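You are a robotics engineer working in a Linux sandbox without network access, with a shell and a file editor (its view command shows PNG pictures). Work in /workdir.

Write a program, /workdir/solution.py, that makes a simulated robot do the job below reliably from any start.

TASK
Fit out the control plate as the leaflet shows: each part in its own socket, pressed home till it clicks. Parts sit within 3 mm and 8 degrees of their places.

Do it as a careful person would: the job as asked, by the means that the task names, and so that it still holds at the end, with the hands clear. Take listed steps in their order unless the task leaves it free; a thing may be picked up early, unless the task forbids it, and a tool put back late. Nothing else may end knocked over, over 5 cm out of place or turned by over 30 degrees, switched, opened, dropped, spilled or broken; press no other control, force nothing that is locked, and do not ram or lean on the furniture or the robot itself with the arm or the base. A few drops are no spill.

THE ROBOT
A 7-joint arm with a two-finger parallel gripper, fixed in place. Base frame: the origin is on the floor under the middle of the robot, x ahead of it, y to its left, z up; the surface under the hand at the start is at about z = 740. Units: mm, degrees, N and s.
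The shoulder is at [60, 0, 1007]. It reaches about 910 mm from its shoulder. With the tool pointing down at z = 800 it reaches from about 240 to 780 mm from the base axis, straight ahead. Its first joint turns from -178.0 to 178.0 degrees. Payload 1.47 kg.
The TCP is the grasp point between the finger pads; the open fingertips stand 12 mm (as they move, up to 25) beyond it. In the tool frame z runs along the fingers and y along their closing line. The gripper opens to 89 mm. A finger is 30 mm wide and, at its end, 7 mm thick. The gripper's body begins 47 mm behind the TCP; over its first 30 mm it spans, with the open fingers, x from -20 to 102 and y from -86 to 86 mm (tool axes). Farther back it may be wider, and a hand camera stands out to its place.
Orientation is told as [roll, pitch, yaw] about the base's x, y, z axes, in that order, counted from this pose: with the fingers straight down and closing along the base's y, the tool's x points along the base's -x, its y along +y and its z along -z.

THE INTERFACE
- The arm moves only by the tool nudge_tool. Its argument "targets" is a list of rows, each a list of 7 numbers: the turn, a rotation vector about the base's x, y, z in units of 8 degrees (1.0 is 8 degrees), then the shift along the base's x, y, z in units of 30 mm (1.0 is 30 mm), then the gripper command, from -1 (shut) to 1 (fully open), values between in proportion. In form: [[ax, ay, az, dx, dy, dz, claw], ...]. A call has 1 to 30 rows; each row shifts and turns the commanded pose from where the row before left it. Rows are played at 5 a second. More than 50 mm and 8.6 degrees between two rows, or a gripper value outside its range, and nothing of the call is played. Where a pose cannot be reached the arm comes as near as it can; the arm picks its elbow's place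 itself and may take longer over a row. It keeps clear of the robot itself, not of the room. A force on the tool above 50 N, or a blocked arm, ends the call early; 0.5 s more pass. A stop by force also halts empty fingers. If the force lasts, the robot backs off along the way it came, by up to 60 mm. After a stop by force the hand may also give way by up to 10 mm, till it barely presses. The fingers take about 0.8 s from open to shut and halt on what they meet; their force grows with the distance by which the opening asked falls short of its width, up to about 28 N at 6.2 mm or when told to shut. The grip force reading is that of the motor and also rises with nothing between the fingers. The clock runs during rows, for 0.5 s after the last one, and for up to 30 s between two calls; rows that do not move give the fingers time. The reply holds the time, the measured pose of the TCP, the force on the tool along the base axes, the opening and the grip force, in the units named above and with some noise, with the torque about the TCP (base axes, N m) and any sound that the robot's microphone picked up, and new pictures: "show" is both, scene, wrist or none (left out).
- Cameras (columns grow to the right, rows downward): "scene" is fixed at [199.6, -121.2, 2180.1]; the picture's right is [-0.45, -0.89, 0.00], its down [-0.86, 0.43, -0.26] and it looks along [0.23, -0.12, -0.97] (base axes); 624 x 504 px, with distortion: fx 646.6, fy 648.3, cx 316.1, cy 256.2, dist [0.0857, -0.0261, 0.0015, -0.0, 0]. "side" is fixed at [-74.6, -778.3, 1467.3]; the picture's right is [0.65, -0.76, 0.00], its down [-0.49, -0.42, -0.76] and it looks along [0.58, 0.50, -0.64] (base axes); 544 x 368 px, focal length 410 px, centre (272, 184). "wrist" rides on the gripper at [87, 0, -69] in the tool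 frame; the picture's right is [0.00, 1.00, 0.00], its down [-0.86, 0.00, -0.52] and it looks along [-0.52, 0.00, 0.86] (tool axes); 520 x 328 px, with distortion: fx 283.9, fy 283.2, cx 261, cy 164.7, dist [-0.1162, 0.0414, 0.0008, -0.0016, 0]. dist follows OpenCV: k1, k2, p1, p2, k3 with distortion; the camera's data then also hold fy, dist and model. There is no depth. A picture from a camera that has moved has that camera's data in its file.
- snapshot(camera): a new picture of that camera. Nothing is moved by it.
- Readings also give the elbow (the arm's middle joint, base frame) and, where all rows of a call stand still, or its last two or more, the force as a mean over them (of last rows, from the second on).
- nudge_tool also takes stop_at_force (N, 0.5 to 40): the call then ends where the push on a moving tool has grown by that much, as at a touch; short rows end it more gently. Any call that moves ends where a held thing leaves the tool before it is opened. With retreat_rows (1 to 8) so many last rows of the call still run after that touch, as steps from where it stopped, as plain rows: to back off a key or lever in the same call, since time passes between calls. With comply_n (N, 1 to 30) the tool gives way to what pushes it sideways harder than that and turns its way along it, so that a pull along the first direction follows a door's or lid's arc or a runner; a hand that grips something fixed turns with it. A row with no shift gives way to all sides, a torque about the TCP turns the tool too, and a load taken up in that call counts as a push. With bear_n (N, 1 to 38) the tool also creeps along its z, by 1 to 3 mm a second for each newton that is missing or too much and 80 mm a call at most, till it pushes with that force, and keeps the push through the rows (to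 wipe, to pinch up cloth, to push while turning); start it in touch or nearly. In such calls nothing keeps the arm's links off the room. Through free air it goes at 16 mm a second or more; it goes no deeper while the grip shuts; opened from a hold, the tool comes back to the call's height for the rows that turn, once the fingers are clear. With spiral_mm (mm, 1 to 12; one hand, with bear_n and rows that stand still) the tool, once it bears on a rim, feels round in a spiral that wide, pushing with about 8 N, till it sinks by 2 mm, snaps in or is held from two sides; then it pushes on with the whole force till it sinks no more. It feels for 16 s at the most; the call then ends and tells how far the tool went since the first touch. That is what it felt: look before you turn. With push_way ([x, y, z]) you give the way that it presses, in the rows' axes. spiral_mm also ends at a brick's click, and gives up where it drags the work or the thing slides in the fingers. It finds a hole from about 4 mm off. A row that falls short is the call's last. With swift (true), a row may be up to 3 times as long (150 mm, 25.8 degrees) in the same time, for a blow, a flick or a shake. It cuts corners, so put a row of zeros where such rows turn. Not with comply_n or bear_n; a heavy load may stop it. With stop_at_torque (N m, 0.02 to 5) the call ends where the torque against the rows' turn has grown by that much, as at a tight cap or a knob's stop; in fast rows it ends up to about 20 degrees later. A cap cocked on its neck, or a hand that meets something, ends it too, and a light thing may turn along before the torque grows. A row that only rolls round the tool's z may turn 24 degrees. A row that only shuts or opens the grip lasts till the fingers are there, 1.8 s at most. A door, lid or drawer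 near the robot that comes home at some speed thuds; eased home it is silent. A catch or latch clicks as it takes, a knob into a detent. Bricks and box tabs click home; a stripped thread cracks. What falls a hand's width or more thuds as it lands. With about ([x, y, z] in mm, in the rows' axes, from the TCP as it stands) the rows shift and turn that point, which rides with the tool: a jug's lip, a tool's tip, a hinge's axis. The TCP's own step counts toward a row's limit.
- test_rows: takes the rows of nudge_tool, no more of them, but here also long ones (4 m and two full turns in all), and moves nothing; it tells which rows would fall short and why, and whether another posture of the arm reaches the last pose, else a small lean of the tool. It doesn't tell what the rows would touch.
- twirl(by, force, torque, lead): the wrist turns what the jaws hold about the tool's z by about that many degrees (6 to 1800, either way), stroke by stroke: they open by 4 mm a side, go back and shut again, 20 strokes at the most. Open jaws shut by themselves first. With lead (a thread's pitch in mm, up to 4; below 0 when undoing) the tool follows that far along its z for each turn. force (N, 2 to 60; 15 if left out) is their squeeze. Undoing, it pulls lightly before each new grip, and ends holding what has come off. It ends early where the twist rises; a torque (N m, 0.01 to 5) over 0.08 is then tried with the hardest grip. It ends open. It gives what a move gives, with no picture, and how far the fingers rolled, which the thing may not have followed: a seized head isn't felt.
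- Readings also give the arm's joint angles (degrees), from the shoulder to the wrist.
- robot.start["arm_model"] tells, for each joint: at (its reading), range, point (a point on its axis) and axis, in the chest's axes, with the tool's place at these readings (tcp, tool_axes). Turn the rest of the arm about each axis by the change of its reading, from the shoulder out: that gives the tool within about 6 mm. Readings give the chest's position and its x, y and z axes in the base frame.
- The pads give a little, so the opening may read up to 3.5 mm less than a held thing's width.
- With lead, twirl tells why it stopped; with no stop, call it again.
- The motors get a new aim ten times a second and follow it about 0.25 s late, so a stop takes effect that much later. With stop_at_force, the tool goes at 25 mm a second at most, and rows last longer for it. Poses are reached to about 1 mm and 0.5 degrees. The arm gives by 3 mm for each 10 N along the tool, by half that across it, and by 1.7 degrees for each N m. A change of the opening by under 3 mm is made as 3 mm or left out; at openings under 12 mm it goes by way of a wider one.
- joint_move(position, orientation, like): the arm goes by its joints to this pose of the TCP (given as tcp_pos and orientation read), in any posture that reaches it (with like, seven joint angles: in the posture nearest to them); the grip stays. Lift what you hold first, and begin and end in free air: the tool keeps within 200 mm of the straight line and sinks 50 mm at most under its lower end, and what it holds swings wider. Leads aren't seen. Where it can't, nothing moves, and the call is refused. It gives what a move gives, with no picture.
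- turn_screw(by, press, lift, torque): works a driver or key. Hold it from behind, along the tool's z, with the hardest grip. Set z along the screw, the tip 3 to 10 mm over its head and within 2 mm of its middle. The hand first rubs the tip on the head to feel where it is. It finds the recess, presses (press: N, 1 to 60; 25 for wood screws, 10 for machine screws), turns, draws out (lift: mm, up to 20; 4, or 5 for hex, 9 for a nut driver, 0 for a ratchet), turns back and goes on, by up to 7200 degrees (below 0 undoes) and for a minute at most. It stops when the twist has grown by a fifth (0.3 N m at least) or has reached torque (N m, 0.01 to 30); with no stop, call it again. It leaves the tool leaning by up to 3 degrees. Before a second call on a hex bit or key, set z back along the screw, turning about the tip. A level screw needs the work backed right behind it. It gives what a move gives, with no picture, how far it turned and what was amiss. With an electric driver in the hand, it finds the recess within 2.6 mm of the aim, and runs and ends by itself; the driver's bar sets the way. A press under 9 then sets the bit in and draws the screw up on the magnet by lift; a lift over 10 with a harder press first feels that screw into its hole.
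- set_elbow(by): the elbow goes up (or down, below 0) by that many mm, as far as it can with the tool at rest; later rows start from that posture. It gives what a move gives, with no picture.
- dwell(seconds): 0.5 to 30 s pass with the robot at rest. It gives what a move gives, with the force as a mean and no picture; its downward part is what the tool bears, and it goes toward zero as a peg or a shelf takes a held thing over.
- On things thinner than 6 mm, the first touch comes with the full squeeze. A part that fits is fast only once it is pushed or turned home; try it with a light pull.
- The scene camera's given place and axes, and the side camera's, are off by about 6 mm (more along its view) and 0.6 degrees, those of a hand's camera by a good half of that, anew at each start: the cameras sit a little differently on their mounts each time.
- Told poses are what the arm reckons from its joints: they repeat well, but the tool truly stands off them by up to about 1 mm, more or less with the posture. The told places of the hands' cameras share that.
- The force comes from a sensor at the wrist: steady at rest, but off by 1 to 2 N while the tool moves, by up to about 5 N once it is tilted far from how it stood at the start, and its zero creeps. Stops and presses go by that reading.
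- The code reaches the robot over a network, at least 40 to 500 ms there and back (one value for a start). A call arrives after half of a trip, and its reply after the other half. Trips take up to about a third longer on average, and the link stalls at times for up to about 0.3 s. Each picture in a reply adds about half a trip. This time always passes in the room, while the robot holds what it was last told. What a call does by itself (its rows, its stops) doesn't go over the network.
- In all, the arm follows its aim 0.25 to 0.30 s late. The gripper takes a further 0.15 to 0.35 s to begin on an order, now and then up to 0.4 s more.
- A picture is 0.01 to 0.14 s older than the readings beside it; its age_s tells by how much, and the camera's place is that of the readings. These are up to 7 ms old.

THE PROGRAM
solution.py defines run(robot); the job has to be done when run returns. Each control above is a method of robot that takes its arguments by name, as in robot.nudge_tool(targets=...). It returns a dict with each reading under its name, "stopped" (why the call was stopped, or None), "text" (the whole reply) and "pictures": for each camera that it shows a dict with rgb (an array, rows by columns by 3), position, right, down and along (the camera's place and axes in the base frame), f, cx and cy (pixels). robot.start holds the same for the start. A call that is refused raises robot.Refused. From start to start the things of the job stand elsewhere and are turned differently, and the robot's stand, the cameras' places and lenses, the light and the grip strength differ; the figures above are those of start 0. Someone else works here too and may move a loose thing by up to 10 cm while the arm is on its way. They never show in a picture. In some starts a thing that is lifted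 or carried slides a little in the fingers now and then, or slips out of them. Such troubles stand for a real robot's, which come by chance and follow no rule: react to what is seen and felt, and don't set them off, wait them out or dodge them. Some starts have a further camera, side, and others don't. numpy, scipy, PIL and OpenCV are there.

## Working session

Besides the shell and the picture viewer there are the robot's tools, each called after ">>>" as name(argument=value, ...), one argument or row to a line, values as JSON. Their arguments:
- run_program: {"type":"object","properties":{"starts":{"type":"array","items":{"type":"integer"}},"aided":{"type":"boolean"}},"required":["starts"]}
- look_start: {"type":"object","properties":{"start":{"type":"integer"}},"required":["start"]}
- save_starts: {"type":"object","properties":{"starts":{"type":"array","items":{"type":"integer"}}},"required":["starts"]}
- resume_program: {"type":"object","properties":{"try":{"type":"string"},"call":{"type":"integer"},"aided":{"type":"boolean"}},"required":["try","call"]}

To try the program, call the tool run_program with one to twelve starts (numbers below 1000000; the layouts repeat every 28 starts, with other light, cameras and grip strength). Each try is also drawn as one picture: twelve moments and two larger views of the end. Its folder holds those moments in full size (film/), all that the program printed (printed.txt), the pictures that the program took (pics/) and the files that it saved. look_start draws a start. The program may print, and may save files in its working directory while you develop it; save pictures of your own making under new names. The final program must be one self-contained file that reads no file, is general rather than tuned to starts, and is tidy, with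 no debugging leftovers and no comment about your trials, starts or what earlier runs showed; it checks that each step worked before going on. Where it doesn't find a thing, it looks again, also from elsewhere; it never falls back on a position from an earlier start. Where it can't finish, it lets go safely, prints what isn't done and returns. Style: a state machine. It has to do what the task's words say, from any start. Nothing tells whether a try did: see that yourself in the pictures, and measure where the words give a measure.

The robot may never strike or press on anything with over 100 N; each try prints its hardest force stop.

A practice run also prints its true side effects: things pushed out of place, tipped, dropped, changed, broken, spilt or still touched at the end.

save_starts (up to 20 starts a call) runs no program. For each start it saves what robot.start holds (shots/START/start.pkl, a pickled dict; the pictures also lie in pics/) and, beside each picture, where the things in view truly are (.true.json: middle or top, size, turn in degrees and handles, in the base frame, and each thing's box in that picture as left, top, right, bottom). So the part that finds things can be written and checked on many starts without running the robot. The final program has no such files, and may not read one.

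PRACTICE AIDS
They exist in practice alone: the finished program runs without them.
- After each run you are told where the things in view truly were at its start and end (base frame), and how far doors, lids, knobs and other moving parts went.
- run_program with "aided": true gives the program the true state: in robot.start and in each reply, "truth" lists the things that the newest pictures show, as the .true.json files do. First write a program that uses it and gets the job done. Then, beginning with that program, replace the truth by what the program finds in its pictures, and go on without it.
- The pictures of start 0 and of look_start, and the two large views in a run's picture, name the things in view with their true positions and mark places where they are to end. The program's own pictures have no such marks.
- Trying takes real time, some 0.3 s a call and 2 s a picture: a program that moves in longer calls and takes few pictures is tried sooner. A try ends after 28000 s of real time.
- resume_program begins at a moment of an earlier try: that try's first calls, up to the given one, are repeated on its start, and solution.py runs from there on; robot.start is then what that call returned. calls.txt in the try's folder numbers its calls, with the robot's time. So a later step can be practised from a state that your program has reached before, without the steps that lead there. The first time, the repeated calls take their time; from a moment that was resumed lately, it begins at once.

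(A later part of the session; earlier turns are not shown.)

```bash
cd /workdir && cat src/i_find.py
```

```text
# ------------------------------------------------------------------ finding things in pictures

ON_BENCH = (6, 6, 0.3, 0.2, 0.2, 10)
ANYHOW = (4, 4, 4, 10, 10, 10)


def silhouettes(view, boxes, grow=0.0):
    """The pixels that boxes cover."""
    mask = np.zeros((view.height, view.width), np.uint8)
    for at, halves in boxes:
        local = apply(inverse(view.pose) @ at, shell(-halves - grow, halves + grow, 45))
        local = local[(local[:, 2] > 5) & (np.hypot(local[:, 0], local[:, 1]) < 3 * local[:, 2])]
        if len(local) > 2:
            cv2.fillConvexPoly(mask, cv2.convexHull(view.pixels(local).round().astype(np.int32)), 1)
    return mask > 0


def scenery_likeness(view, scenery):
    """How well each pixel agrees with what the (model, pose) pairs would show at or next to it."""
    grid = np.stack(np.meshgrid(np.arange(0.5, view.width, 2), np.arange(0.5, view.height, 2)), -1)
    paints = trace(view, scenery, grid.reshape(-1, 2))[2].reshape(grid.shape[:2]).astype(np.uint8)
    paints = cv2.resize(paints, (view.width, view.height), interpolation=cv2.INTER_NEAREST)
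    alike = np.zeros(paints.shape)
    for paint in np.unique(paints):
        near = cv2.dilate((paints == paint).astype(np.uint8), np.ones((3, 3))) > 0
        seen = view.tone[near]
        alike[near] = np.maximum(alike[near], likeness(seen, PAINT_RGB[paint], 0.35, 1.1) if paint else bench_likeness(seen))
    return alike


class Sight:
    """A view in which things are sought by their colours, against the bench or the scenery given.
    The fingers, and the boxes given, hide part of it."""

    def __init__(self, view, hiding=(), grow=1.5, scenery=None):
        self.view, self.layers = view, {}
        hidden = silhouettes(view, hiding, grow)
        for model, at in view.screens:
            for corners, _ in model.pieces:
                outline = cv2.convexHull(view.project(apply(at, corners)).round().astype(np.int32))
                cv2.fillConvexPoly(hidden.view(np.uint8), outline, 1)
        self.shown = 1 - cv2.dilate(hidden.astype(np.float32), np.ones((3, 3)))
        self.ground = bench_likeness(view.tone) if scenery is None else scenery_likeness(view, scenery)
        self.stack = np.dstack([view.tone, self.ground]).astype(np.float32)

    def likeness(self, seen, paint, darkest, brightest):
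        """As `likeness`, allowing for a strong colour that is brighter than the camera can tell."""
        rgb = PAINT_RGB[paint]
        clipped = np.minimum(rgb, 255 * PAINT_RGB[0] / self.view.bench)
        clipped = np.where(rgb.min(-1, keepdims=True) < 110, clipped, rgb)
        alike = likeness(seen, rgb, darkest, brightest)
        return alike if (clipped == rgb).all() else np.maximum(alike, likeness(seen, clipped, 0.85, 1.15))

    def layer(self, paint):
        """How much more each pixel looks like a paint than like the background."""
        if paint not in self.layers:
            darkest = 0.9 if PAINTS[paint] == "clear" else 0.8 * shade(paint, 0)
            self.layers[paint] = (self.likeness(self.view.tone, paint, darkest, 1.2) - self.ground) * self.shown
        return self.layers[paint]

    def blobs(self, model, bench):
        """Patches that have a model's colours and about its size: (pixel, area, place on the bench)."""
        _, _, paints, areas = model.skin
        shares = np.bincount(paints, areas) / areas.sum()
        own = np.max([self.layer(paint) for paint in np.flatnonzero(shares > 0.03)], axis=0) > 0.3
        main = self.layer(shares.argmax()) > 0.3
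        if PAINTS[shares.argmax()] == "clear":
            own |= self.layer(PAINTS.index("white")) > 0.3
        own = cv2.morphologyEx(own.astype(np.uint8), cv2.MORPH_CLOSE, np.ones((3, 3)))
        own = cv2.morphologyEx(own, cv2.MORPH_OPEN, np.ones((3, 3)))
        count, labels, stats, centres = cv2.connectedComponentsWithStats(own, connectivity=4)
        size = np.sort(model.high - model.low)
        places = self.view.on_plane(centres, bench + size[0] / 2)
        local = apply(inverse(self.view.pose), places)
        area = stats[:, 4] * local[:, 2] ** 3 / np.linalg.norm(local, axis=1) / self.view.f.prod()
        good = (area > 0.25 * size[0] * size[1]) & (area < 2.4 * size[1] * size[2]) & (np.arange(count) > 0)
        good &= np.bincount(labels[main], minlength=count) > 0.15 * stats[:, 4]
        return [(centres[k], stats[k, 4], places[k]) for k in np.flatnonzero(good)]

    def spread(self, model, poses):
        """For each pose and point of the skin: its pixel, its shade, the area it shows with,
        and how much it differs from the bench."""
        points, normals, paints, areas = model.skin
        relative = inverse(self.view.pose) @ poses
        local = points @ relative[:, :3, :3].transpose(0, 2, 1) + relative[:, None, :3, 3]
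        facing = -(normals @ relative[:, :3, :3].transpose(0, 2, 1) * local).sum(2)
        shown = areas * np.maximum(facing, 0) * self.view.f.prod() / np.maximum(local[..., 2], 20) ** 3
        eyes = np.einsum("pij,pi->pj", poses[:, :3, :3], self.view.pose[:3, 3] - poses[:, :3, 3]) - model.middle
        shown *= model.in_sight[(eyes @ SIDES.T).argmax(1)]
        light = shade(paints, poses[:, 2, :3] @ normals.T)
        differs = np.where((paints == PAINTS.index("clear")) & (light < 0.85), 0.15, 1.0)
        return self.view.pixels(local), light, shown, differs

    def agreement(self, model, pixels, light, shown, differs, blob_area=0):
        """From 0 to 1: how well the picture's colours bear out each pose."""
        seen, paints = self.view.sample(pixels, self.stack), model.skin[2]
        visible = self.view.sample(pixels, self.shown) * self.view.inside(pixels)
        alike = self.likeness(seen, paints, 0.8 * self.view.light * light ** 1.6, np.minimum(1.35 * light, 1.2))
        if paints[0] == PAINTS.index("clear"):
            alike = np.maximum(alike, 0.8 * self.likeness(seen, PAINTS.index("white"), 0.8, 1.2))
        gain = (shown * visible * differs * (alike - 0.7 * seen[..., 3])).sum(1)
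        return gain / np.maximum((shown * differs * (0.3 + 0.7 * visible)).sum(1), blob_area + 1e-6)

    def score(self, model, poses, whole=False):
        """The agreement for each pose; if `whole`, a pose that covers less of the picture scores less."""
        pixels, light, shown, differs = self.spread(model, np.array(poses))
        return self.agreement(model, pixels, light, shown, differs, whole * (shown * differs).sum(1).max())

    def poses_on(self, thing, blob, rests, room, step=10):
        """The poses in which a thing may make a blob, with their scores, the best first."""
        centre, area, place = blob
        poses = np.array([room.resting(thing.model, place[:2], turn(Z, yaw) @ rest) for rest in rests
                          for yaw in range(0, thing.alike if rest[2, 2] > 0.9 else 360, step)])
        pixels, light, shown, differs = self.spread(thing.model, poses)
        weights = (shown * differs)[..., None]
        offset = centre - (pixels * weights).sum(1) / weights.sum(1)
        nudges = 0.06 * np.sqrt(area) * np.array([(0, 0), (1, 1), (1, -1), (-1, 1), (-1, -1)])
        scores = np.array([self.agreement(thing.model, pixels + (offset + n)[:, None], light, shown, differs, area)
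                           for n in nudges])
        for at, shift in zip(poses, offset + nudges[scores.argmax(0)]):
            middle = apply(at, thing.model.middle)
            at[:3, 3] += self.view.on_plane(self.view.project(middle) + shift, middle[2]) - middle
        return [(scores[:, k].max(), poses[k]) for k in np.argsort(-scores.max(0))]


class Chart:
    """The bench from above, pieced together from views."""

    CELL = 5.0

    def __init__(self, sights, bench):
        self.sights, self.bench = sights, bench
        self.cells = np.stack(np.meshgrid(np.arange(120, 1100, self.CELL), np.arange(-950, 950, self.CELL),
                                          indexing="ij"), -1)
        seen, shown = self.gather(0)
        votes = (shown & (seen[..., 3] > 0.5)).sum(0)
        self.clear = cv2.morphologyEx((votes > 0).astype(np.uint8), cv2.MORPH_OPEN, np.ones((3, 3)))
        self.clear = cv2.morphologyEx(self.clear, cv2.MORPH_CLOSE, np.ones((3, 3)))
        _, labels, stats, _ = cv2.connectedComponentsWithStats(self.clear, connectivity=4)
        rows, columns = np.nonzero(labels == 1 + stats[1:, 4].argmax())
        corners = cv2.boxPoints(cv2.minAreaRect(np.column_stack([columns, rows]).astype(np.float32)))
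        self.top = cv2.fillConvexPoly(np.zeros_like(self.clear), corners.round().astype(np.int32), 1)
        self.on_top = cv2.distanceTransform(np.pad(self.top, 1), cv2.DIST_L2, 3)[1:-1, 1:-1] * self.CELL
        self.tall = np.zeros_like(self.clear)

    def gather(self, height, sights=None):
        """What each view shows of the cells at a height over the bench, and whether it shows them."""
        points = np.dstack([self.cells, np.full(self.cells.shape[:2], self.bench + height)])
        seen, shown = [], []
        for sight in sights or self.sights:
            local = apply(inverse(sight.view.pose), points)
            pixels = sight.view.pixels(local)
            seen.append(sight.view.sample(pixels, sight.stack))
            shown.append(sight.view.inside(pixels) & (local[..., 2] > 0) & (sight.view.sample(pixels, sight.shown) > 0.9))
        return np.array(seen), np.array(shown)

    def cell(self, places):
        index = np.round((places[..., :2] - self.cells[0, 0]) / self.CELL).astype(int)
        return tuple(np.clip(index, 0, np.array(self.top.shape) - 1).T)

    def inland(self, places):
        """How far places are from the bench's edge."""
        return self.on_top[self.cell(places)]

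    def holds(self, place):
        """Whether a place is on the bench and not under something tall."""
        return self.inland(place) > self.CELL and not self.tall[self.cell(place)]

    def plate_poses(self, model):
        """Where the plate, with bare bench around it, matches the views best."""
        seen, shown = self.gather(16)
        weights = shown * np.array([0.15 if s.view.tool is None else 1 for s in self.sights])[:, None, None]
        picture = (seen[..., :3] * weights[..., None]).sum(0) / (weights.sum(0)[..., None] + 1e-6) * (1, 3, 3)
        picture = cv2.GaussianBlur(picture.astype(np.float32), (0, 0), 1)
        grid = np.stack(np.meshgrid(*[np.arange(-38, 39) * self.CELL] * 2, [-1e5], indexing="ij"), -1)[:, :, 0]
        found = []
        for yaw in range(0, 360, 5):
            at = flat_pose(0, 0, 0, yaw)
            face = model.cast(at, 1e5 * Z, unit(grid.reshape(-1, 3)))[1].reshape(grid.shape[:2])
            pattern = PAINT_TONES[np.where(face < 0, 0, model.paints[face])] * np.float32((1, 3, 3))
            mask = (np.abs(grid @ at[:3, :2]) < (158, 103)).all(2).astype(np.float32)
            match = cv2.matchTemplate(picture, cv2.GaussianBlur(pattern, (0, 0), 1), cv2.TM_CCOEFF_NORMED, mask=mask)
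            match[(self.on_top[38:-38, 38:-38] < 70) | ~(match < 1)] = -1
            for _ in range(2):
                _, best, _, (column, row) = cv2.minMaxLoc(match)
                found.append((best, flat_pose(*self.cells[row + 38, column + 38], self.bench, yaw)))
                cv2.circle(match, (column, row), 20, -1, -1)
        self.found = sorted(found, key=lambda item: -item[0])  #dbg
        return [at for _, at in sorted(found, key=lambda item: -item[0])]

    def fixture_poses(self, fixture):
        """Where a fixture's paint covers the bench over its width, with bare bench before and beside it."""
        seen, shown = self.gather(0)
        painted = (likeness(seen, PAINT_RGB[PAINTS.index(fixture.paint)], 0.4, 1.25) * shown).sum(0) / (shown.sum(0) + 1e-6)
        picture = ((painted + 0.3 - 1.3 * self.clear) * self.top).astype(np.float32)
        grid = np.stack(np.meshgrid(*[np.arange(-52, 53) * self.CELL] * 2, indexing="ij"), -1)
        found = []
        for yaw in range(-60, 61, 3):
            x, y = (grid @ turn(Z, yaw)[:2, :2]).transpose(2, 0, 1)
            inside, near = ((x > -rim) & (x < 90) & (np.abs(y) < fixture.width / 2 + rim) for rim in (0, 25))
            match = cv2.filter2D(picture, -1, (2.0 * inside - near) / near.sum(), borderType=cv2.BORDER_CONSTANT)
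            _, best, _, (column, row) = cv2.minMaxLoc(match)
            found.append((best, flat_pose(*self.cells[row, column], self.bench, yaw)))
        self.found = sorted(found, key=lambda item: -item[0])  #dbg
        return [at for _, at in sorted(found, key=lambda item: -item[0])]

    def tall_boxes(self, sights):
        """Boxes around any large thing on the bench that is not hidden from the sights."""
        blocked = (self.on_top > 10) & (self.clear == 0) & self.gather(0, sights)[1].any(0)
        core = cv2.morphologyEx(blocked.astype(np.uint8), cv2.MORPH_OPEN, np.ones((15, 15)))
        blocked = cv2.morphologyEx(blocked.astype(np.uint8), cv2.MORPH_OPEN, np.ones((6, 6)), anchor=(2, 2))
        self.tall = blocked & cv2.dilate(core, np.ones((15, 15)))
        found = []
        for row in range(0, len(self.tall) - 2, 3):
            edges = np.flatnonzero(np.diff(self.tall[row:row + 3].max(0), prepend=0, append=0))
            for a, b in edges.reshape(-1, 2):
                middle = (self.cells[row, a] + self.cells[row + 2, b - 1]) / 2
                found.append((pose((*middle, self.bench + 135)), np.array([1.5 * self.CELL, (b - a) * self.CELL / 2, 135])))
        return found

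    def spots(self):
        """Places on the bare bench, well away from its edges."""
        return self.cells[::3, ::3][((self.on_top > 60) & (self.clear > 0))[::3, ::3]]


def sightings(thing, sights, room):
    """Where the views may show a thing lying as usual: (score, pose), the best first."""
    found = []
    for sight in sights:
        for blob in sight.blobs(thing.model, room.bench):
            if room.chart.holds(blob[2]):
                score, at = sight.poses_on(thing, blob, [thing.lies], room)[0]
                score = max(score, 0) * (0.75 if sight.view.tool is None else 1)
                found.append((score, blob[1] * score ** 3, at, apply(at, thing.model.middle)))
    groups = []
    for score, detail, at, middle in sorted(found, key=lambda item: -item[1]):
        group = next((g for g in groups if np.linalg.norm(g[2] - middle) < 25), None)
        if group is None:
            groups.append(([score], at, middle))
        else:
            group[0].append(score)
    scored = [(max(scores) + 0.1 * min(sum(scores) - max(scores), 1.5), at) for scores, at, _ in groups]
    return sorted(scored, key=lambda item: -item[0])


def assign(things, sights, room, least=0.3):
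    """Shares out the sightings among the things so that they agree best."""
    places, options = [], {}
    for row, thing in enumerate(things):
        for score, at in sightings(thing, sights, room):
            middle = apply(at, thing.model.middle)[:2]
            column = next((k for k, place in enumerate(places) if np.linalg.norm(place - middle) < 25), len(places))
            places += [middle] * (column == len(places))
            options.setdefault((row, column), (score, at))
    scores = np.zeros((len(things), len(places) + 1))
    for cell, (score, _) in options.items():
        scores[cell] = score if score > least else 0
    for row, column in zip(*linear_sum_assignment(scores, maximize=True)):
        if scores[row, column]:
            things[row].at = options[row, column][1]
            things[row].score = scores[row, column]  #dbg


def find_plate(room, views):
    """The best fit of the plate, with what is fitted on it, to the views."""
    model = room.assembly()
    guesses = [room.plate] * (room.plate is not None)
    for at in room.chart.plate_poses(model):
        if len(guesses) < 4 and not among(at, guesses, 20, 10):
            guesses.append(at)
    return max((fit(model, at, views, (10, 10, 2, 0.1, 0.1, 4), (5, 3, 1.5), spacing=4) for at in guesses),
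               key=lambda found: found.support)


def find_fixtures(room, views):
    """Places the leaflet and the bins, in the end by the hand's camera alone."""
    for fixture in room.fixtures:
        found = max((fit(fixture.model, at, views, (10, 10, 0.1, 0.01, 0.01, 3), (8, 5, 3), spacing=5)
                     for at in room.chart.fixture_poses(fixture)[:3]), key=lambda found: found.support)
        near = fit(fixture.model, found.pose, [view for view in views if view.tool is not None],
                   (2, 2, 0.1, 0.01, 0.01, 0.5), (5, 3, 1.5), spacing=5)
        fixture.dbg = (room.chart.found[0], found, near)  #dbg
        if max(found.support, near.support) > 0.25:
            fixture.at = near.pose


def locate_plate(view, room):
    """The fit of the plate to one near view, which takes out the arm's error in that posture."""
    return fit(PLATE, room.plate, [view], (1.5, 1.5, 0.6, 0.1, 0.1, 0.3), (3, 1.5, 1), spacing=3,
               around=[(part.model, part.at) for part in room.fitted()])


def take_stock(room, views):
    """Enters in the room the loose things and the obstacles that views from high above show."""
    def unexplained():
        return [Sight(view, room.fixed_boxes() + [thing.box() for thing in room.known()]) for view in views]

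    find_fixtures(room, views)
    assign([holder for holder in room.holders if holder.at is None], unexplained(), room, 0.45)
    card = next(part for part in room.parts if not part.stands)
    if card.at is None and not card.dropped and room.holders[0].at is not None:
        card.at = room.holders[0].at @ pose(CARD_IN_BLOCK)
    sights = unexplained()
    room.chart.tall_boxes(sights)
    assign([part for part in room.parts if part.at is None and (part.stands or part.dropped)], sights, room)
    room.strangers = room.chart.tall_boxes(unexplained())


@dataclass
class Found:
    pose: np.ndarray
    support: float
    colour: float

    @property
    def merit(self):
        return self.support + self.colour

    @property
    def convincing(self):
        return self.support > 0.4 and self.colour > 0.3 and self.merit > 1.0


def same_turn(thing, a, b, within=25):
    """Whether two poses of a thing have, as far as can be seen, the same orientation."""
    return any(gap(a @ pose(rotation=turn(Z, spin)), b)[1] < within for spin in range(0, 360, thing.alike))


def colour_scores(model, poses, sights, whole=False):
    return np.mean([sight.score(model, poses, whole) for sight in sights], axis=0)


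def varied(thing, at, shifts, turns):
    """Poses made by shifting a thing and turning it about its middle."""
    middle = apply(at, thing.model.middle)
    return [pose(middle + shift, spin) @ pose(-middle) @ at for shift in shifts for spin in turns]


def nearby(thing, at):
    shifts = [(dx, dy, 0) for dx in range(-8, 9, 4) for dy in range(-8, 9, 4)]
    return varied(thing, at, shifts, [turn(Z, spin) for spin in (0, -8, 8)])


def rolled_up(part, at):
    """The pose of a round part that lies on its side, rolled till its usual side is upward."""
    if part.axis is None or abs(at[2, :3] @ part.axis) > 0.9:
        return at
    options = [at @ pose(part.model.middle, turn(part.axis, roll)) @ pose(-part.model.middle) for roll in range(360)]
    return max(options, key=lambda option: option[2, :3] @ (Z if part.axis is X else X))


def read_key(part, at, sights):
    """The pose turned about the part's own axis to agree with its label or pointer, where these show."""
    views = [sight.view for sight in sights if unit(sight.view.pose[:3, 3] - at[:3, 3]) @ at[:3, 2] > 0.55]
    if views and part.letters is not None:
        inked, blank = (sum(view.sample(view.project(apply(at, part.letters * (1, side, 1))), view.tone)[:, 0].mean()
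                            for view in views) for side in (1, -1))
        read_key.margin = blank - inked  #dbg
        return at @ pose(rotation=turn(Z, 180 * (inked > blank + 0.03)))
    if views and part.axis is Z and part.alike == 360:
        turned = [at @ pose(rotation=turn(Z, spin)) for spin in range(0, 360, 4)]
        at = turned[colour_scores(part.model, turned, sights).argmax()]
        return fit(part.model, at, views, (0.5, 0.5, 0.3, 0.2, 0.2, 10), (2, 1.2, 1), at[:3, :3], 1.2).pose
    return at


def refine(part, at, sights, spread=ON_BENCH, axes=np.eye(3), around=(), widths=(5, 2.5, 1.2)):
    """Fits a part's edges from a rough pose, and judges the result."""
    found = fit(part.model, at, [sight.view for sight in sights], spread, widths, axes, 1.8, around)
    return Found(found.pose, found.support, colour_scores(part.model, [found.pose], sights)[0])


def distinct(part, guesses, options, count, apart=6, turned=25):
    """Adds to the guesses the best of the scored options that differ from them."""
    options = sorted(options, key=lambda option: -option[0])
    for score, at in options:
        if len(guesses) >= count or score < max(0.2, options[0][0] - 0.2):
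            break
        middle = apply(at, part.model.middle)
        if not any(np.linalg.norm(apply(other, part.model.middle) - middle) < apart and same_turn(part, at, other, turned)
                   for other in guesses):
            guesses.append(at)
    return guesses


def tumbles(part, sights, room, blobs):
    """Rough poses, with their scores, of a part that lies anyhow on other things and makes one of the blobs."""
    model, random = part.model, np.random.default_rng(0)
    turns = Rotation.random(900, random_state=0).as_matrix()

    def scored(middles, rotations):
        poses = np.array([pose(middle - rotation @ model.middle, rotation) for middle, rotation in zip(middles, rotations)])
        return poses, colour_scores(model, poses, sights, whole=True)

    places = np.array([view.on_plane(pixel, room.bench + height) for view, pixel in blobs for height in range(8, 90, 7)])
    if not len(places):
        return []
    merit = scored(np.repeat(places, 12, axis=0), np.tile(turns[:12], (len(places), 1, 1)))[1].reshape(-1, 12).mean(1)
    first = places[merit.argmax()]
    second = places[np.where(np.linalg.norm(places - first, axis=1) > 30, merit, -1).argmax()]
    poses, scores = scored(np.repeat([first, second], len(turns), axis=0), np.tile(turns, (2, 1, 1)))
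    for size in (1, 0.7, 0.4):
        best = np.repeat(poses[np.argsort(-scores)[:30]], 20, axis=0) if size == 1 else np.repeat(poses, 20, axis=0)
        noise = size * random.normal(size=(len(best), 6)) * (np.arange(len(best)) % 20 > 0)[:, None]
        poses, scores = scored(best[:, :3, :3] @ model.middle + best[:, :3, 3] + 3 * noise[:, :3],
                               Rotation.from_rotvec(0.15 * noise[:, 3:]).as_matrix() @ best[:, :3, :3])
        kept = scores.reshape(-1, 20).argmax(1) + np.arange(0, len(scores), 20)
        poses, scores = poses[kept], scores[kept]
    return list(zip(scores, poses))


def locate(part, sights, room, reach):
    """The best pose for a part within reach of where it was, with a liking for the expected one.
    One that was dropped may lie on other things, which takes two views to tell."""
    scenery = room.scenery(part) if part.dropped else ()
    close = nearby(part, part.at)
    guesses = [part.at, close[colour_scores(part.model, close, sights).argmax()]]
    if not part.stands:
        guesses += [at @ pose(rotation=turn(Z, 180)) for at in guesses]
    rests = [rest for rest in part.rests() if part.stands or abs(rest[2, 2]) < 0.5]
    blobs = [(sight, blob) for sight in sights for blob in sight.blobs(part.model, room.bench)
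             if np.linalg.norm(blob[2][:2] - part.at[:2, 3]) < reach]
    options = [option for sight, blob in blobs for option in sight.poses_on(part, blob, rests, room)]
    results = [refine(part, at, sights, around=scenery) for at in distinct(part, guesses, options, 13)]
    if part.dropped and len(sights) > 1:
        seat = room.plate @ part.seat
        guesses = [shifted(seat, Z * part.depth * share) @ pose(rotation=turn(Z, spin))
                   for share in (0.3, 1) for spin in (0, 180) if gap(seat, part.at)[0] < reach]
        options = tumbles(part, sights, room, [(sight.view, blob[0]) for sight, blob in blobs])
        results += [refine(part, at, sights, ANYHOW, around=scenery, widths=(5, 3, 2, 1.2))
                    for at in guesses + distinct(part, [], options, 10, 5, 18)]

    def liking(found):
        usual = found.pose[2, :3] @ part.lies[2] > 0.9 and not part.dropped and (part.stands or room.in_block(found.pose))
        expected = part.known and same_turn(part, found.pose, part.at)
        lowest, level = apply(found.pose, part.model.hull)[:, 2].min() - room.bench, np.abs(found.pose[2, :3]).max() > 0.9999
        return (found.merit + 0.15 * usual + 0.1 * expected - 0.04 * (found.pose[2, 2] < -0.9)
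                + 0.08 * (level and abs(lowest) < 1) + 0.05 * min(lowest + 2, 0))

    results.sort(key=liking, reverse=True)
    locate.results = results  #dbg
    results[0].pose = rolled_up(part, read_key(part, results[0].pose, sights))
    return results[0]


def confirm(part, sight, room):
    """The part's pose where it is still about where it was measured, else the best one around there."""
    found = refine(part, part.at, [sight], (2, 2, 0.3, 0.2, 0.2, 3), around=room.scenery(part) if part.dropped else (),
                   widths=(3, 1.5, 1))
    locate.results = [found]  #dbg
    if found.convincing and found.support > 0.55 or (part.dropped and found.support > 0.45 and found.colour > 0.2):
        return Found(read_key(part, found.pose, [sight]), max(found.support, 0.55), max(found.colour, 0.55))
    return locate(part, [sight], room, 130)


def locate_in_hand(part, at, sight, room, jarred):
    """The pose of a held part, which may have slid along the pads or turned between them. One view
    tells small slides poorly, so the part is taken to sit as it did, unless it was `jarred` or clearly does not."""
    def fitted(guess, along, pitch):
        return refine(part, guess, [sight], (2.5, 0.3, along, 0.3, pitch, 0.4), axes, [(PLATE, room.plate)], (4, 2.5, 1.5, 1))

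    axes = sight.view.tool[:3, :3]
    shifts = [axes @ (dx, 0, dz) for dx in range(-12, 13, 3) for dz in range(-9, 16, 3)]
    poses = varied(part, at, shifts, [turn(axes[:, 1], pitch) for pitch in range(-32, 33, 8)])
    guesses = distinct(part, [at], list(zip(sight.score(part.model, poses), poses)), 9, 3.5, 9)
    firm, slid = fitted(at, 0.06, 0.15), fitted(at, 2, 0.15)
    results = [(0.08 * (gap(firm.pose, at)[0] < 1), firm), (0.04, slid)] + [(0, fitted(guess, 2, 4)) for guess in guesses]
    return max(results, key=lambda result: result[0] * (not jarred) + 1.4 * result[1].support + 0.6 * result[1].colour
               - 0.007 * sum(gap(result[1].pose, at)))[1]


def seating(part, seat, sights, room):
    """How high a part stands over its seat and how far it leans, with the fit that tells so."""
    around = [(PLATE, room.plate)] + [(other.model, other.at) for other in room.fitted() if other is not part]
    results = [refine(part, shifted(seat, Z * height), sights, (0.5, 0.5, 3, 3, 3, 1.5), around=around, widths=(4, 2, 1))
               for height in (0, 3.5, part.depth)]
    found = max(results, key=lambda found: found.merit - 0.01 * (found.pose[2, 3] - seat[2, 3]))
    return found.pose[2, 3] - seat[2, 3], angle_between(found.pose[:3, 2] if part.axis is not X else
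                                                        np.cross(found.pose[:3, 0], seat[:3, 1]), Z), found


def notice_moves(room, view, without):
    """Updates the things that a view shows elsewhere than they were; tells whether there were any."""
    def covered(thing):
        pixels = view.project(apply(thing.at, thing.model.skin[0]))
        return (view.sample(pixels[None], sight.shown) * view.inside(pixels)).mean() < 0.6

    sight = Sight(view, room.fixed_boxes() + [without.box()])
    loose = [thing for thing in room.known(without) if thing.stands and not thing.fitted]
    unseen = [thing for thing in loose if sight.score(thing.model, nearby(thing, thing.at)).max() < 0.35]
    rest = Sight(view, room.fixed_boxes() + [thing.box() for thing in room.known() if thing not in unseen], 5)
    moved = False
    for thing in unseen:
        for score, at in sightings(thing, [rest], room)[:1]:
            if score > (0.8 if covered(thing) else 0.62) and 6 < np.linalg.norm(at[:2, 3] - thing.at[:2, 3]) < 125:
                log("  noticed", thing.name, at[:3, 3] - thing.at[:3, 3], score)  #dbg
                thing.at, thing.known, moved = at, False, True
    return moved
```

```bash
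cd /workdir && cat src/h_plan.py src/g_parts.py
```

```text
# ------------------------------------------------------------------ what stands where, and how to move among it

PLATE_BERTH = 45.0
LIFT = 14.0
HOVER = 50.0


class Room:
    """The bench with the plate, the parts and whatever else stands on it."""

    def __init__(self, kinematics):
        self.kinematics = kinematics
        self.bench, self.plate, self.chart = NOMINAL_BENCH, None, None
        self.parts = leaflet_parts()
        self.holders = [Thing("plug block", block_model(True), bare=block_model(False)), Thing("fuse cradle", cradle_model(), alike=180)]
        self.fixtures, self.strangers = bench_fixtures(), []

    def known(self, without=None):
        return [thing for thing in self.holders + self.parts if thing.at is not None and thing is not without]

    def obstacles(self, without=None):
        boxes = [thing.box() for thing in self.known(without)]
        return Obstacles(self.strangers + self.fixture_boxes() + PLATE.boxes(self.plate) + boxes, self.bench)

    def fitted(self):
        return [part for part in self.parts if part.fitted]

    def in_block(self, card):
        """Whether a pose of the card is the one in which its block holds it."""
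        block = self.holders[0].at
        return block is not None and np.linalg.norm(apply(card, -CARD_IN_BLOCK) - block[:3, 3]) < 20

    def place_plate(self, at):
        self.plate = flat_pose(*at[:2, 3], self.bench, heading(at[:3, 0]))
        for part in self.fitted():
            part.at = self.plate @ part.seat

    def fixture_boxes(self):
        return [box for fixture in self.fixtures if fixture.at is not None for box in fixture.boxes()]

    def fixed_boxes(self):
        return self.fixture_boxes() + PLATE.boxes(self.plate) + [part.box() for part in self.fitted()]

    def scenery(self, without=None):
        fixtures = [(fixture.model, fixture.at) for fixture in self.fixtures if fixture.at is not None]
        return [(PLATE, self.plate), *fixtures] + [(thing.bare or thing.model, thing.at) for thing in self.known(without)]

    def assembly(self):
        """One model of the plate with the parts fitted so far."""
        return Model(PLATE.pieces + [(apply(part.seat, corners), paint) for part in self.fitted()
                                     for corners, paint in part.model.pieces if np.ptp(corners, axis=0).max() > 10])

    def resting(self, model, xy, rotation):
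        """The pose of a model that rests on the bench with its middle over a point."""
        lowest = (model.hull @ rotation[2]).min()
        return pose((*(np.asarray(xy) - (rotation @ model.middle)[:2]), self.bench - lowest), rotation)

    def over_goal(self, part, move):
        """The part's pose where carrying it ends."""
        return shifted(self.plate @ move.goal, Z * (part.depth + 7)) if move.fits else shifted(move.goal, Z * 12)

    def gates(self, place):
        """The points just outside the plate's side and end that are nearest to a place."""
        x, y, _ = apply(inverse(self.plate), place)
        end, side = PLATE.high[:2] + PLATE_BERTH
        return apply(self.plate, [(x, np.copysign(side, y), 0), (np.copysign(end, x), y, 0)])

    def free_spots(self, part, obstacles):
        """Clear places to set a part down: roomy ones on its way that the arm reaches well come first."""
        spots = self.chart.spots()
        space = obstacles.beside(np.column_stack([spots, np.full(len(spots), self.bench + 8)]))
        space -= np.linalg.norm(part.model.high[:2])
        reach = np.linalg.norm(spots - self.kinematics.shoulder[:2], axis=1)
        gate = self.gates(apply(self.plate, part.seat[:3, 3]))[0]
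        way = np.linalg.norm(spots - part.at[:2, 3], axis=1) + np.linalg.norm(spots - gate[:2], axis=1)
        merit = np.minimum(space, 70) - 0.3 * np.maximum(np.abs(reach - 500) - 90, 0) - 0.06 * way
        chosen = []
        for k in np.argsort(-merit):
            if space[k] > 18 and all(np.linalg.norm(spots[k] - other) > 60 for other in chosen):
                chosen.append(spots[k])
        return chosen[:10]

    def viewpoint(self, target, distance, facing, leans):
        """A pose from which the hand's camera sees a point clear of the fingers, as near
        as can be to this facing and to the first of the leans."""
        obstacles = self.obstacles()
        options = itertools.product(enumerate(leans), range(-165, 181, 15))
        for (_, lean), spin in sorted(options, key=lambda option: 40 * option[0][0] + abs(option[1])):
            tool = hand_pose(target, facing + spin, lean)
            tool = shifted(tool, -tool[:3, :3] @ (CAMERA_PLACE + distance * turn(Y, -23) @ Z))
            joints = self.kinematics.solve(tool, 8.0)
            if (joints is not None and tool[2, 3] > self.bench + 85 and obstacles.around_hand(tool, FULL_OPENING) > 10
                    and obstacles.around_arm(*self.kinematics.forward(joints)[1:]) > 5):
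                return tool
        return None

    def tracks(self, start, goal, obstacles):
        """Lines of points for carrying a part between two places, as (cost, points between them).
        A stretch costs more where it does not lead over the bare bench."""
        corners = [(*((PLATE.high[:2] + PLATE_BERTH) * signs), 0) for signs in itertools.product((1, -1), repeat=2)]
        nodes = np.vstack([start, goal, self.gates(start), self.gates(goal), apply(self.plate, corners)])
        nodes[:, 2] = self.bench + 8
        legs = nodes[None] - nodes[:, None]
        points = (nodes[:, None, None] + np.linspace(0, 1, 25)[:, None] * legs[:, :, None]).reshape(-1, 3)
        weights = 1 + 5 * (obstacles.beside(points) < 20) + 30 * (self.chart.inland(points) < 35)
        costs = np.linalg.norm(legs, axis=2) * weights.reshape(len(nodes), len(nodes), -1).mean(2) + 40
        tracks = [(sum(costs[leg] for leg in itertools.pairwise((0, *way, 1))), nodes[list(way)])
                  for count in range(4) for way in itertools.permutations(range(2, len(nodes)), count)]
        return [tracks[0], *sorted((track for track in tracks if track[0] < tracks[0][0]), key=lambda t: t[0])[:5]]

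    def route(self, joints, goal, opening, obstacles, load=np.zeros((0, 3))):
        """A clear way to a pose: the height to rise to first, and the postures to pass.
        `load` holds points of what is carried, in the tool's frame."""
        solve, forward = self.kinematics.solve, self.kinematics.forward
        points = np.vstack([HAND_BODY, finger_points(round(opening)), load])
        start, last = forward(joints)[0], solve(goal)
        if last is None:
            return None

        def level_of(tool):
            return apply(tool, points)[:, 2].min() - self.bench

        def levelled(tool, level):
            return shifted(tool, Z * (level - level_of(tool)))

        def raised(tool, level):
            higher = (shifted(tool, Z * height) for height in np.arange(level - level_of(tool), 0, -15))
            return next((at for at in higher if solve(at) is not None), tool)

        def drawn_in(tool, level):
            out = tool[:3, 3] * (1, 1, 0)
            inward = unit(out) * (np.clip(np.linalg.norm(out), 380, 520) - np.linalg.norm(out))
            return levelled(shifted(tool, inward), max(level, level_of(tool)))

        def straightened(postures):
            """The same way with further postures, which keep the tool to straight lines and to its level."""
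            passed = postures[:1]
            for a, b in itertools.pairwise(postures):
                ends = forward(a)[0], forward(b)[0]
                for share in np.linspace(0, 1, int(np.abs(b - a).max() / 22) + 2)[1:-1]:
                    place = (1 - share) * ends[0][:3, 3] + share * ends[1][:3, 3]
                    level = (1 - share) * level_of(ends[0]) + share * level_of(ends[1])
                    passed.append(solve(levelled(pose(place, forward(a + share * (b - a))[0][:3, :3]), level)))
                passed.append(b)
            return [q for q in passed if q is not None]

        def along(track, level):
            lengths = np.cumsum(np.linalg.norm(np.diff([start[:3, 3], *track, goal[:3, 3]], axis=0)[:, :2], axis=1))
            return [levelled(pose(place, forward(joints + (last - joints) * length / lengths[-1])[0][:3, :3]), level)
                    for place, length in zip(track, lengths)]

        def clear(postures):
            ends = [apply(forward(q)[0], points) for q in (postures[0], postures[-1])]
            rooms = [max(obstacles.distance(end) - 1, 3) for end in ends]
            floor = min(12, *(end[:, 2].min() - self.bench - 1 for end in ends))
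            for a, b in itertools.pairwise(postures):
                for q in np.linspace(a, b, int(np.abs(b - a).max() / 2.5) + 2):
                    tool, *links = forward(q)
                    now = apply(tool, points)
                    wanted = min(18, *(room + 0.08 * np.abs(now - end).max() for room, end in zip(rooms, ends)))
                    if (obstacles.distance(now) < wanted or now[:, 2].min() < self.bench + floor
                            or obstacles.around_arm(*links) < 0):
                        return False
            return True

        if len(load):
            ways = [(cost + 5 * level, track, level) for cost, track in self.tracks(start[:3, 3], goal[:3, 3], obstacles)
                    for level in (25, 40, 55, 70, 90, 130)]
            ways = [way[1:] for way in sorted(ways, key=lambda way: way[0])]
        else:
            ways = [((), level) for level in (90, 130)]
        for track, level in ways + [(None, 110), ((), 200), (None, 150), (None, 200), ((), 290), (None, 290)]:
            between = [drawn_in(tool, level) for tool in (start, goal)] if track is None else along(track, level)
            tools = [raised(start, level), *between, raised(goal, level)]
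            postures = [joints if tool is start else solve(tool) for tool in tools]
            if all(q is not None for q in postures) and (clear(postures) or clear(postures := straightened(postures))):
                self.way = (level, len(postures), "in" if track is None else apply(inverse(self.plate), np.array([start[:3, 3], *track, goal[:3, 3]]))[:, :2].round().astype(int).tolist())  #dbg
                return tools[0][2, 3] - start[2, 3], postures[1:]
        return None


@dataclass
class Move:
    """One pick and place: the tool in the part's frame, the openings before, on and after it,
    and where the part goes: on the plate if it `fits`, else in the base frame."""

    hand: np.ndarray
    opening: float
    width: float
    release: float
    goal: np.ndarray
    fits: bool


class Planner:
    """Finds the next move of a part. One that cannot be fitted as it lies is first set down
    within easy reach, or stood upright there."""

    LEANS = sorted(range(-45, 71, 5), key=lambda lean: abs(lean - 1))

    def __init__(self, room, part):
        self.room, self.part, self.kinematics = room, part, room.kinematics
        self.obstacles = room.obstacles(part)
        self.spots = room.free_spots(part, self.obstacles)
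        self.margin, self.seatings = 2.5, []

    def plan(self, joints, aside=False):
        """The best move that the arm can get to from a posture; if `aside`, one that ends on the bench."""
        part, last_resort = self.part, None
        self.seatings = list(self.seat_grasps())
        for steps, self.margin in ((0, 3.0), (1, 7.0), (2, 7.0), (0, 1.0), (1, 2.5), (2, 2.5), (3, 2.5),
                                   (0, 0.3), (1, 0.3), (2, 0.3), (3, 0.3)):
            for move in itertools.islice(self.first_moves(part.at, steps) if self.seatings and steps >= aside else (), 6):
                tool = part.at @ move.hand
                if (self.has_route(self.kinematics.solve(shifted(tool, Z * LIFT)), move)
                        and self.room.route(joints, self.hover(tool), FULL_OPENING, self.room.obstacles())):
                    if not among(tool, part.vain, 8, 20):
                        return move
                    last_resort = last_resort or move
        return last_resort

    def hover(self, tool):
        """A pose over a grasp at which the open hand has room."""
        hovers = [shifted(tool, Z * (HOVER + more)) for more in (0, 20, 45)]
        return next((at for at in hovers if self.obstacles.around_hand(at, FULL_OPENING) > 6), hovers[0])

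    def blocker(self, joints):
        """A loose part without which this one could be taken."""
        middle = apply(self.part.at, self.part.model.middle)
        near = [part for part in self.room.parts if part is not self.part and not part.fitted and part.stands
                and part.at is not None and np.linalg.norm(apply(part.at, part.model.middle) - middle) < 110]
        for other in sorted(near, key=lambda part: gap(part.at, self.part.at)[0]):
            at, other.at = other.at, None
            freed = Planner(self.room, self.part).plan(joints)
            other.at = at
            if freed and Planner(self.room, other).plan(joints, aside=True):
                return other
        return None

    def has_route(self, joints, move):
        goal = self.room.over_goal(self.part, move) @ move.hand
        return joints is not None and self.room.route(joints, goal, move.width, self.obstacles, self.part.load(move.hand))

    def first_moves(self, at, steps):
        """The moves after which the part can be fitted with so many set-downs in all."""
        if steps == 0:
            yield from self.fittings(at)
            return
        for up in self.next_rests(at, steps):
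            for hand, opening, width in itertools.islice(self.picks(at, up), 3):
                moves = (Move(hand, opening, width, release, goal, False)
                         for goal, release in itertools.islice(self.places(hand, width, up), 12)
                         if not among(goal, [at], 30, 25) and any(self.first_moves(goal, steps - 1)))
                yield from itertools.islice(moves, 2)

    def next_rests(self, at, steps):
        """The sides that may be upward after the first of so many set-downs.
        A fallen card can rest on its faces and on its sides."""
        if not self.part.stands:
            return [X, Y, -Y, -X][:2 + steps] * bool(at[2, 2] <= 0.98)
        rests = sorted((Z, X, -X, Y, -Y, -Z), key=lambda up: -up @ at[2, :3])
        return [up for up in [up for up in rests[1:5] if up[2] > rests[0][2]] + rests[:1] if 1 - up[2] < steps]

    def space(self, tool, opening, width):
        """The least room that the hand has on its way down to a pose and as it shuts there."""
        for height in (0, 50):
            joints = self.kinematics.solve(shifted(tool, Z * height), 7.0)
            if joints is None or self.obstacles.around_arm(*self.kinematics.forward(joints)[1:]) < 0:
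                return -np.inf
        if apply(tool, finger_points(round(width)))[:, 2].min() < self.room.bench + 0.3:
            return -np.inf
        stations = [(0, width)] + [(height, opening) for height in (0, 10, 22, 45)]
        return min(self.obstacles.around_hand(shifted(tool, Z * h), o) for h, o in stations)

    def widest(self, tool, width, extras, margin):
        """The first of the openings that has room at a pose, or None."""
        for extra in extras:
            opening = min(width + extra, FULL_OPENING)
            space = self.space(tool, opening, width)
            if space >= margin:
                return opening
            if space < -12:
                break
        return None

    def opening(self, tool, width):
        return self.widest(tool, width, (20, 13, 8) if self.margin > 0.5 else (8, 4), self.margin)

    def release(self, tool, width):
        """How far the fingers can open at the socket, or None where they have no room there."""
        return (self.widest(tool, width, (12, 8), 2.5) or width + 4) if self.space(tool, width + 4, width) > 0.5 else None

    def seat_grasps(self):
        """The grasps that have room at the socket: (tool on the part, width, seat, release, merit)."""
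        part, plate = self.part, self.room.plate
        ways = [X] if not part.stands else [X, Y] if part.axis is None else [Y]
        for lean, closing, side, spin in itertools.product([0] if part.stands else self.LEANS, ways, (1, -1),
                                                           range(0, 360, part.alike)):
            seat = part.seat @ pose(rotation=turn(Z, spin))
            width = part.width(closing)
            y = side * (turn(Z, -spin) @ closing if part.axis is Z else closing)
            rotation = np.column_stack([np.cross(y, -Z), y, -Z]) @ turn(Y, lean)
            hand = pose(Z * part.tips - rotation[:, 2] * tip_reach(width), rotation)
            tool = plate @ seat @ hand
            if release := self.release(tool, width):
                merit = min(self.space(tool, width + 4, width), 5) - 0.13 * width - abs(lean) - self.wrist_cost(tool)
                yield hand, width, seat, release, merit

    def wrist_cost(self, tool):
        roll = abs(self.kinematics.solve(tool)[6])
        return 0.005 * roll + 0.1 * max(roll - 140, 0)

    def fittings(self, at):
        """The moves that take the part straight into its socket, the best first.
        The card alone is righted on the way."""
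        options, part = [], self.part
        if not part.stands and at[2, 2] <= 0.98:
            return (Move(hand, opening, width, release, part.seat, True) for hand, opening, width in self.picks(at, Z)
                    if (release := self.release(self.room.plate @ part.seat @ hand, width)))
        for hand, width, seat, release, merit in self.seatings if at[2, 2] > 0.98 else ():
            opening = self.opening(at @ hand, width)
            if opening:
                options.append((merit + 0.1 * opening - self.wrist_cost(at @ hand), Move(hand, opening, width, release, seat, True)))
        return [move for _, move in sorted(options, key=lambda option: -option[0])]

    def picks(self, at, up):
        """Grasps of the part as it lies with which it can be set down with `up` upward."""
        part, now = self.part, at[2, :3]
        closings = [c for c in part.closings(at) if abs(c @ up) < 0.01]
        options = []
        for closing, side, lean in itertools.product(closings, (1, -1), self.LEANS):
            y = side * closing
            z = turn(y, lean) @ unit(y * (y @ now) - now)
            after = np.degrees(np.arctan2(np.cross(y, z) @ up, -z @ up))
            if -45.1 < after < 70.1:
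                strain = max(max(a - 1, -1.7 * a) for a in (lean, after))
                options.append((strain + 0.1 * part.width(closing) + 25 * abs(closing[2]), np.column_stack([np.cross(y, z), y, z])))
        floors = [(way, (part.model.hull @ way).min()) for way in (now, up)]
        for _, rotation in sorted(options, key=lambda option: option[0]):
            width = part.width(rotation[:, 1])
            if self.kinematics.solve(at @ pose(part.body.mean(1) - 20 * rotation[:, 2], rotation)) is None:
                continue
            for lift in (2.5, 6, 10, 15):
                hand = self.pad_place(rotation, width, floors, lift)
                opening = hand is not None and self.opening(at @ hand, width)
                if opening:
                    yield hand, opening, width
                    break

    def pad_place(self, rotation, width, floors, lift):
        """The tool's pose on the part that gives the pads the best hold and keeps the fingertips
        `lift` above each floor, given as (up, level) in the part's frame."""
        face, axes = self.part.face(rotation[:, 1]), rotation[:, ::2]
        middle = face.mean(0)
        face = (face - middle) @ axes
        tips = np.stack(np.meshgrid(np.arange(-20, 20.5), np.arange(-16, 14.5, 0.5)), -1).reshape(-1, 2)
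        for up, level in floors:
            corner = FINGER_HALF_WIDTH * abs(rotation[:, 0] @ up) + (width / 2 + 17) * abs(rotation[:, 1] @ up)
            tips = tips[(middle + tips @ axes.T) @ up - corner > level + lift]
        if not len(tips):
            return None
        off = face - tips[:, None]
        held = (np.abs(off[..., 0]) < FINGER_HALF_WIDTH - 1) & (off[..., 1] < -1) & (off[..., 1] > -30)
        centre = np.linalg.norm(held @ face, axis=1) / np.maximum(held.sum(1), 1)
        k = np.argmax(held.mean(1) - 0.02 * centre - 0.002 * np.abs(tips[:, 0]) + 0.004 * tips[:, 1])
        if held[k].mean() < 0.12 or centre[k] > 16:
            return None
        return pose(middle + axes @ tips[k] - rotation[:, 2] * tip_reach(width), rotation)

    def places(self, hand, width, up):
        """Poses on the bench, with `up` upward, in which this grasp can leave the part."""
        across = unit(up * (up @ hand[:3, 1]) - hand[:3, 1])
        level = np.array([np.cross(across, up), across, up])
        for spot in self.spots:
            outward = heading(spot - self.kinematics.shoulder[:2])
            for facing in (0, 35, -35, 70, -70, 110, -110, 150, -150):
                goal = self.room.resting(self.part.model, spot, turn(Z, outward + facing) @ level)
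                release = self.widest(goal @ hand, width, (20, 13), self.margin + 3)
                if release and not among(goal, self.part.former, 30, 25):
                    yield goal, release

    def way_down(self, joints, hand, width):
        """A move from a posture that sets the held part down on any face, upright if it can be."""
        for up in (Z, X, -X, Y, -Y, -Z):
            if abs(up @ hand[:3, 1]) < 0.2 and (self.part.stands or abs(up[2]) < 0.5):
                for goal, release in itertools.islice(self.places(hand, width, up), 5):
                    move = Move(hand, release, width, release, goal, False)
                    if self.has_route(joints, move):
                        return move
        return None
class Fixture:
    """A tall thing beside the work, from its side profile. Its origin is the middle of its lower front edge."""

    def __init__(self, paint, width, profile):
        self.paint, self.width, self.profile, self.at = paint, width, np.array(profile, float), None
        self.model = Model([(np.array([(x, y, z) for y in span(0, width) for x, z in self.profile]), paint)])

    def boxes(self):
        """Thick slabs behind its front and under its top, with a margin."""
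        found = []
        for a, b in itertools.pairwise(self.profile[:-1]):
            face = self.at @ pose((a[0], 0, a[1]), turn(Y, 90 - heading(b - a)))
            halves = np.array([120, self.width, np.linalg.norm(b - a)]) / 2
            found.append((face @ pose(halves * (1, 0, 1)), halves + 3))
        return found


def bench_fixtures():
    """The leaflet's board, which leans back, and the two bins."""
    side = ((0, 0), (0, 59), (59, 120), (222, 120), (222, 0))
    return [Fixture("paper", 421, ((0, 2), (147, 264), (3, 0))), Fixture("yellow", 150, side), Fixture("red", 150, side)]


@dataclass(eq=False)
class Thing:
    """`alike` is the turn about its upright axis after which it looks the same, `axis` the axis
    it is round about, `lies` how it is usually put out, `at` its pose as last seen, and `known`
    whether that was from close by. `bare` is a holder's model without what it holds.
    The card alone does not stand by itself."""

    name: str
    model: Model
    alike: int = 360
    axis: np.ndarray = None
    lies: np.ndarray = field(default_factory=lambda: np.eye(3))
    bare: Model = None
    at: np.ndarray = None
    known: bool = False
    stands: bool = True
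    fitted: bool = False

    def box(self):
        """The room that a holder takes."""
        return self.model.boxes(self.at)[0]

    def rests(self):
        """All the ways in which it can come to lie."""
        if self.axis is X:
            return [np.eye(3)]
        sides = [turn(Y, -90)] + [turn(Y, 90), turn(X, 90), turn(X, -90)] * (self.axis is None)
        return [np.eye(3), *sides, turn(X, 180)]


@dataclass(eq=False, kw_only=True)
class Part(Thing):
    """`seat` is its fitted pose on the plate, `body` the box that the pads may hold, and `tips` the
    fingertips' height on it for fitting. It meets its socket `depth` above its seat, is safely in it
    below `catch`, and clicks under less than `push`; `thumb` is where its top may be pressed.
    It is aimed `lead` towards the camera, which sees a small bright part that much too near.
    `letters` are inked points of a label that tells its way round. A `dropped` part may lie anyhow.
    `vain` holds the tool's poses at which taking it has failed, `former` its goals on the bench."""

    seat: np.ndarray
    body: np.ndarray
    tips: float
    depth: float
    catch: float = 5.0
    push: float = 21.0
    thumb: tuple = (0, 0)
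    lead: float = 0.0
    letters: np.ndarray = None
    dropped: bool = False
    clicked: bool = False
    setbacks: int = 0
    vain: list = field(default_factory=list)
    former: list = field(default_factory=list)

    def box(self):
        """The room that it takes; a dome counts only up to its rim."""
        if self.axis is Z:
            return self.at @ pose(self.body.mean(1)), np.ptp(self.body, axis=1) / 2
        return self.model.box(self.at)

    def load(self, hand):
        """Points all round it, in the frame of the tool that holds it."""
        return apply(inverse(hand), shell(self.model.low, self.model.high, 9))

    def closings(self, at):
        """The directions, in its frame, along which the fingers can close on it as it lies."""
        up = at[2, :3]
        if self.axis is None:
            ways = [X, Y, Z]
        elif abs(self.axis @ up) > 0.9:
            ways = [turn(self.axis, a) @ Y for a in range(0, 180, 15)]
        else:
            ways = [unit(np.cross(self.axis, up)), self.axis]
        return [way for way in ways if abs(way @ up) < 0.55]

    def across_round(self, closing):
        return self.axis is not None and abs(self.axis @ closing) < 0.5

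    def width(self, closing):
        size = np.append(np.ptp(self.body, axis=1)[:2], self.model.high[2])
        return size[1] if self.across_round(closing) else np.abs(closing) @ size

    def face(self, closing):
        """Points midway between the two places where pads that close this way can bear."""
        grid = np.stack(np.meshgrid(*[np.linspace(a, b, 9)[1:-1] for a, b in self.body]), -1).reshape(-1, 3)
        middle = self.body.mean(1)
        if self.across_round(closing):
            return middle + np.outer(np.unique((grid - middle) @ self.axis), self.axis)
        return grid[np.abs((grid - middle) @ closing) < 1e-6] + closing * (closing @ (self.model.high[2] / 2 * Z - middle))


def leaflet_parts():
    """The parts in the order in which the leaflet fits them."""
    def part(name, model, place, size, heights, tips, depth, **more):
        body = np.array([span(0, size[0]), span(0, size[1]), heights], float)
        return Part(name, model, seat=pose(place), body=body, tips=tips, depth=depth, **more)

    parts = [part("control box", box_model(), (-58, 46, 13), (56, 52), (10, 54), 28, 8.5, thumb=(0, 10)),
             part("flame card", card_model(), (-1, 46, 13.7), (12, 52), (20, 48.5), 36, 7.5, lead=0.3, stands=False)]
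    parts += [part(f"{paint} relay", relay_model(paint), (x, 46, 16.6), (22, 28), (8, 40), 20, 7,
                   lead=0.4, lies=turn(Y, -90), letters=RELAY_LETTERS) for paint, x in RELAY_BASES.items()]
    parts += [part(f"{paint} plug", plug_model(paint, length), (x, -50, 12.5), (length, 16), (8, 28), 13, 8,
                   lead=0.25, lies=turn(X, 90)) for paint, (x, length) in HEADERS.items()]
    parts += [part(f"fuse {k + 1}", fuse_model(), (39, y, 22.2), (51, 14), (0, 14), 6.5, 6.5,
                   catch=1.2, push=13, lead=0.4, axis=X, alike=180) for k, y in enumerate(FUSE_ROWS)]
    parts += [part("fuse cover", cover_model(), (39, -48, 14), (66, 53.8), (0, 26.3), 10, 22.5, catch=2.5, push=18, alike=180)]
    parts += [part(f"{paint} lens", lens_model(paint), (94, y, 17.6), (22, 22), (0, 15), 5, 7.2, axis=Z, alike=30)
              for paint, y in LAMPS.items()]
    return parts + [part("timer knob", knob_model(), (125, -47, 20), (23.6, 23.6), (0, 17), 5, 9, axis=Z)]


PLATE = plate_model()
```

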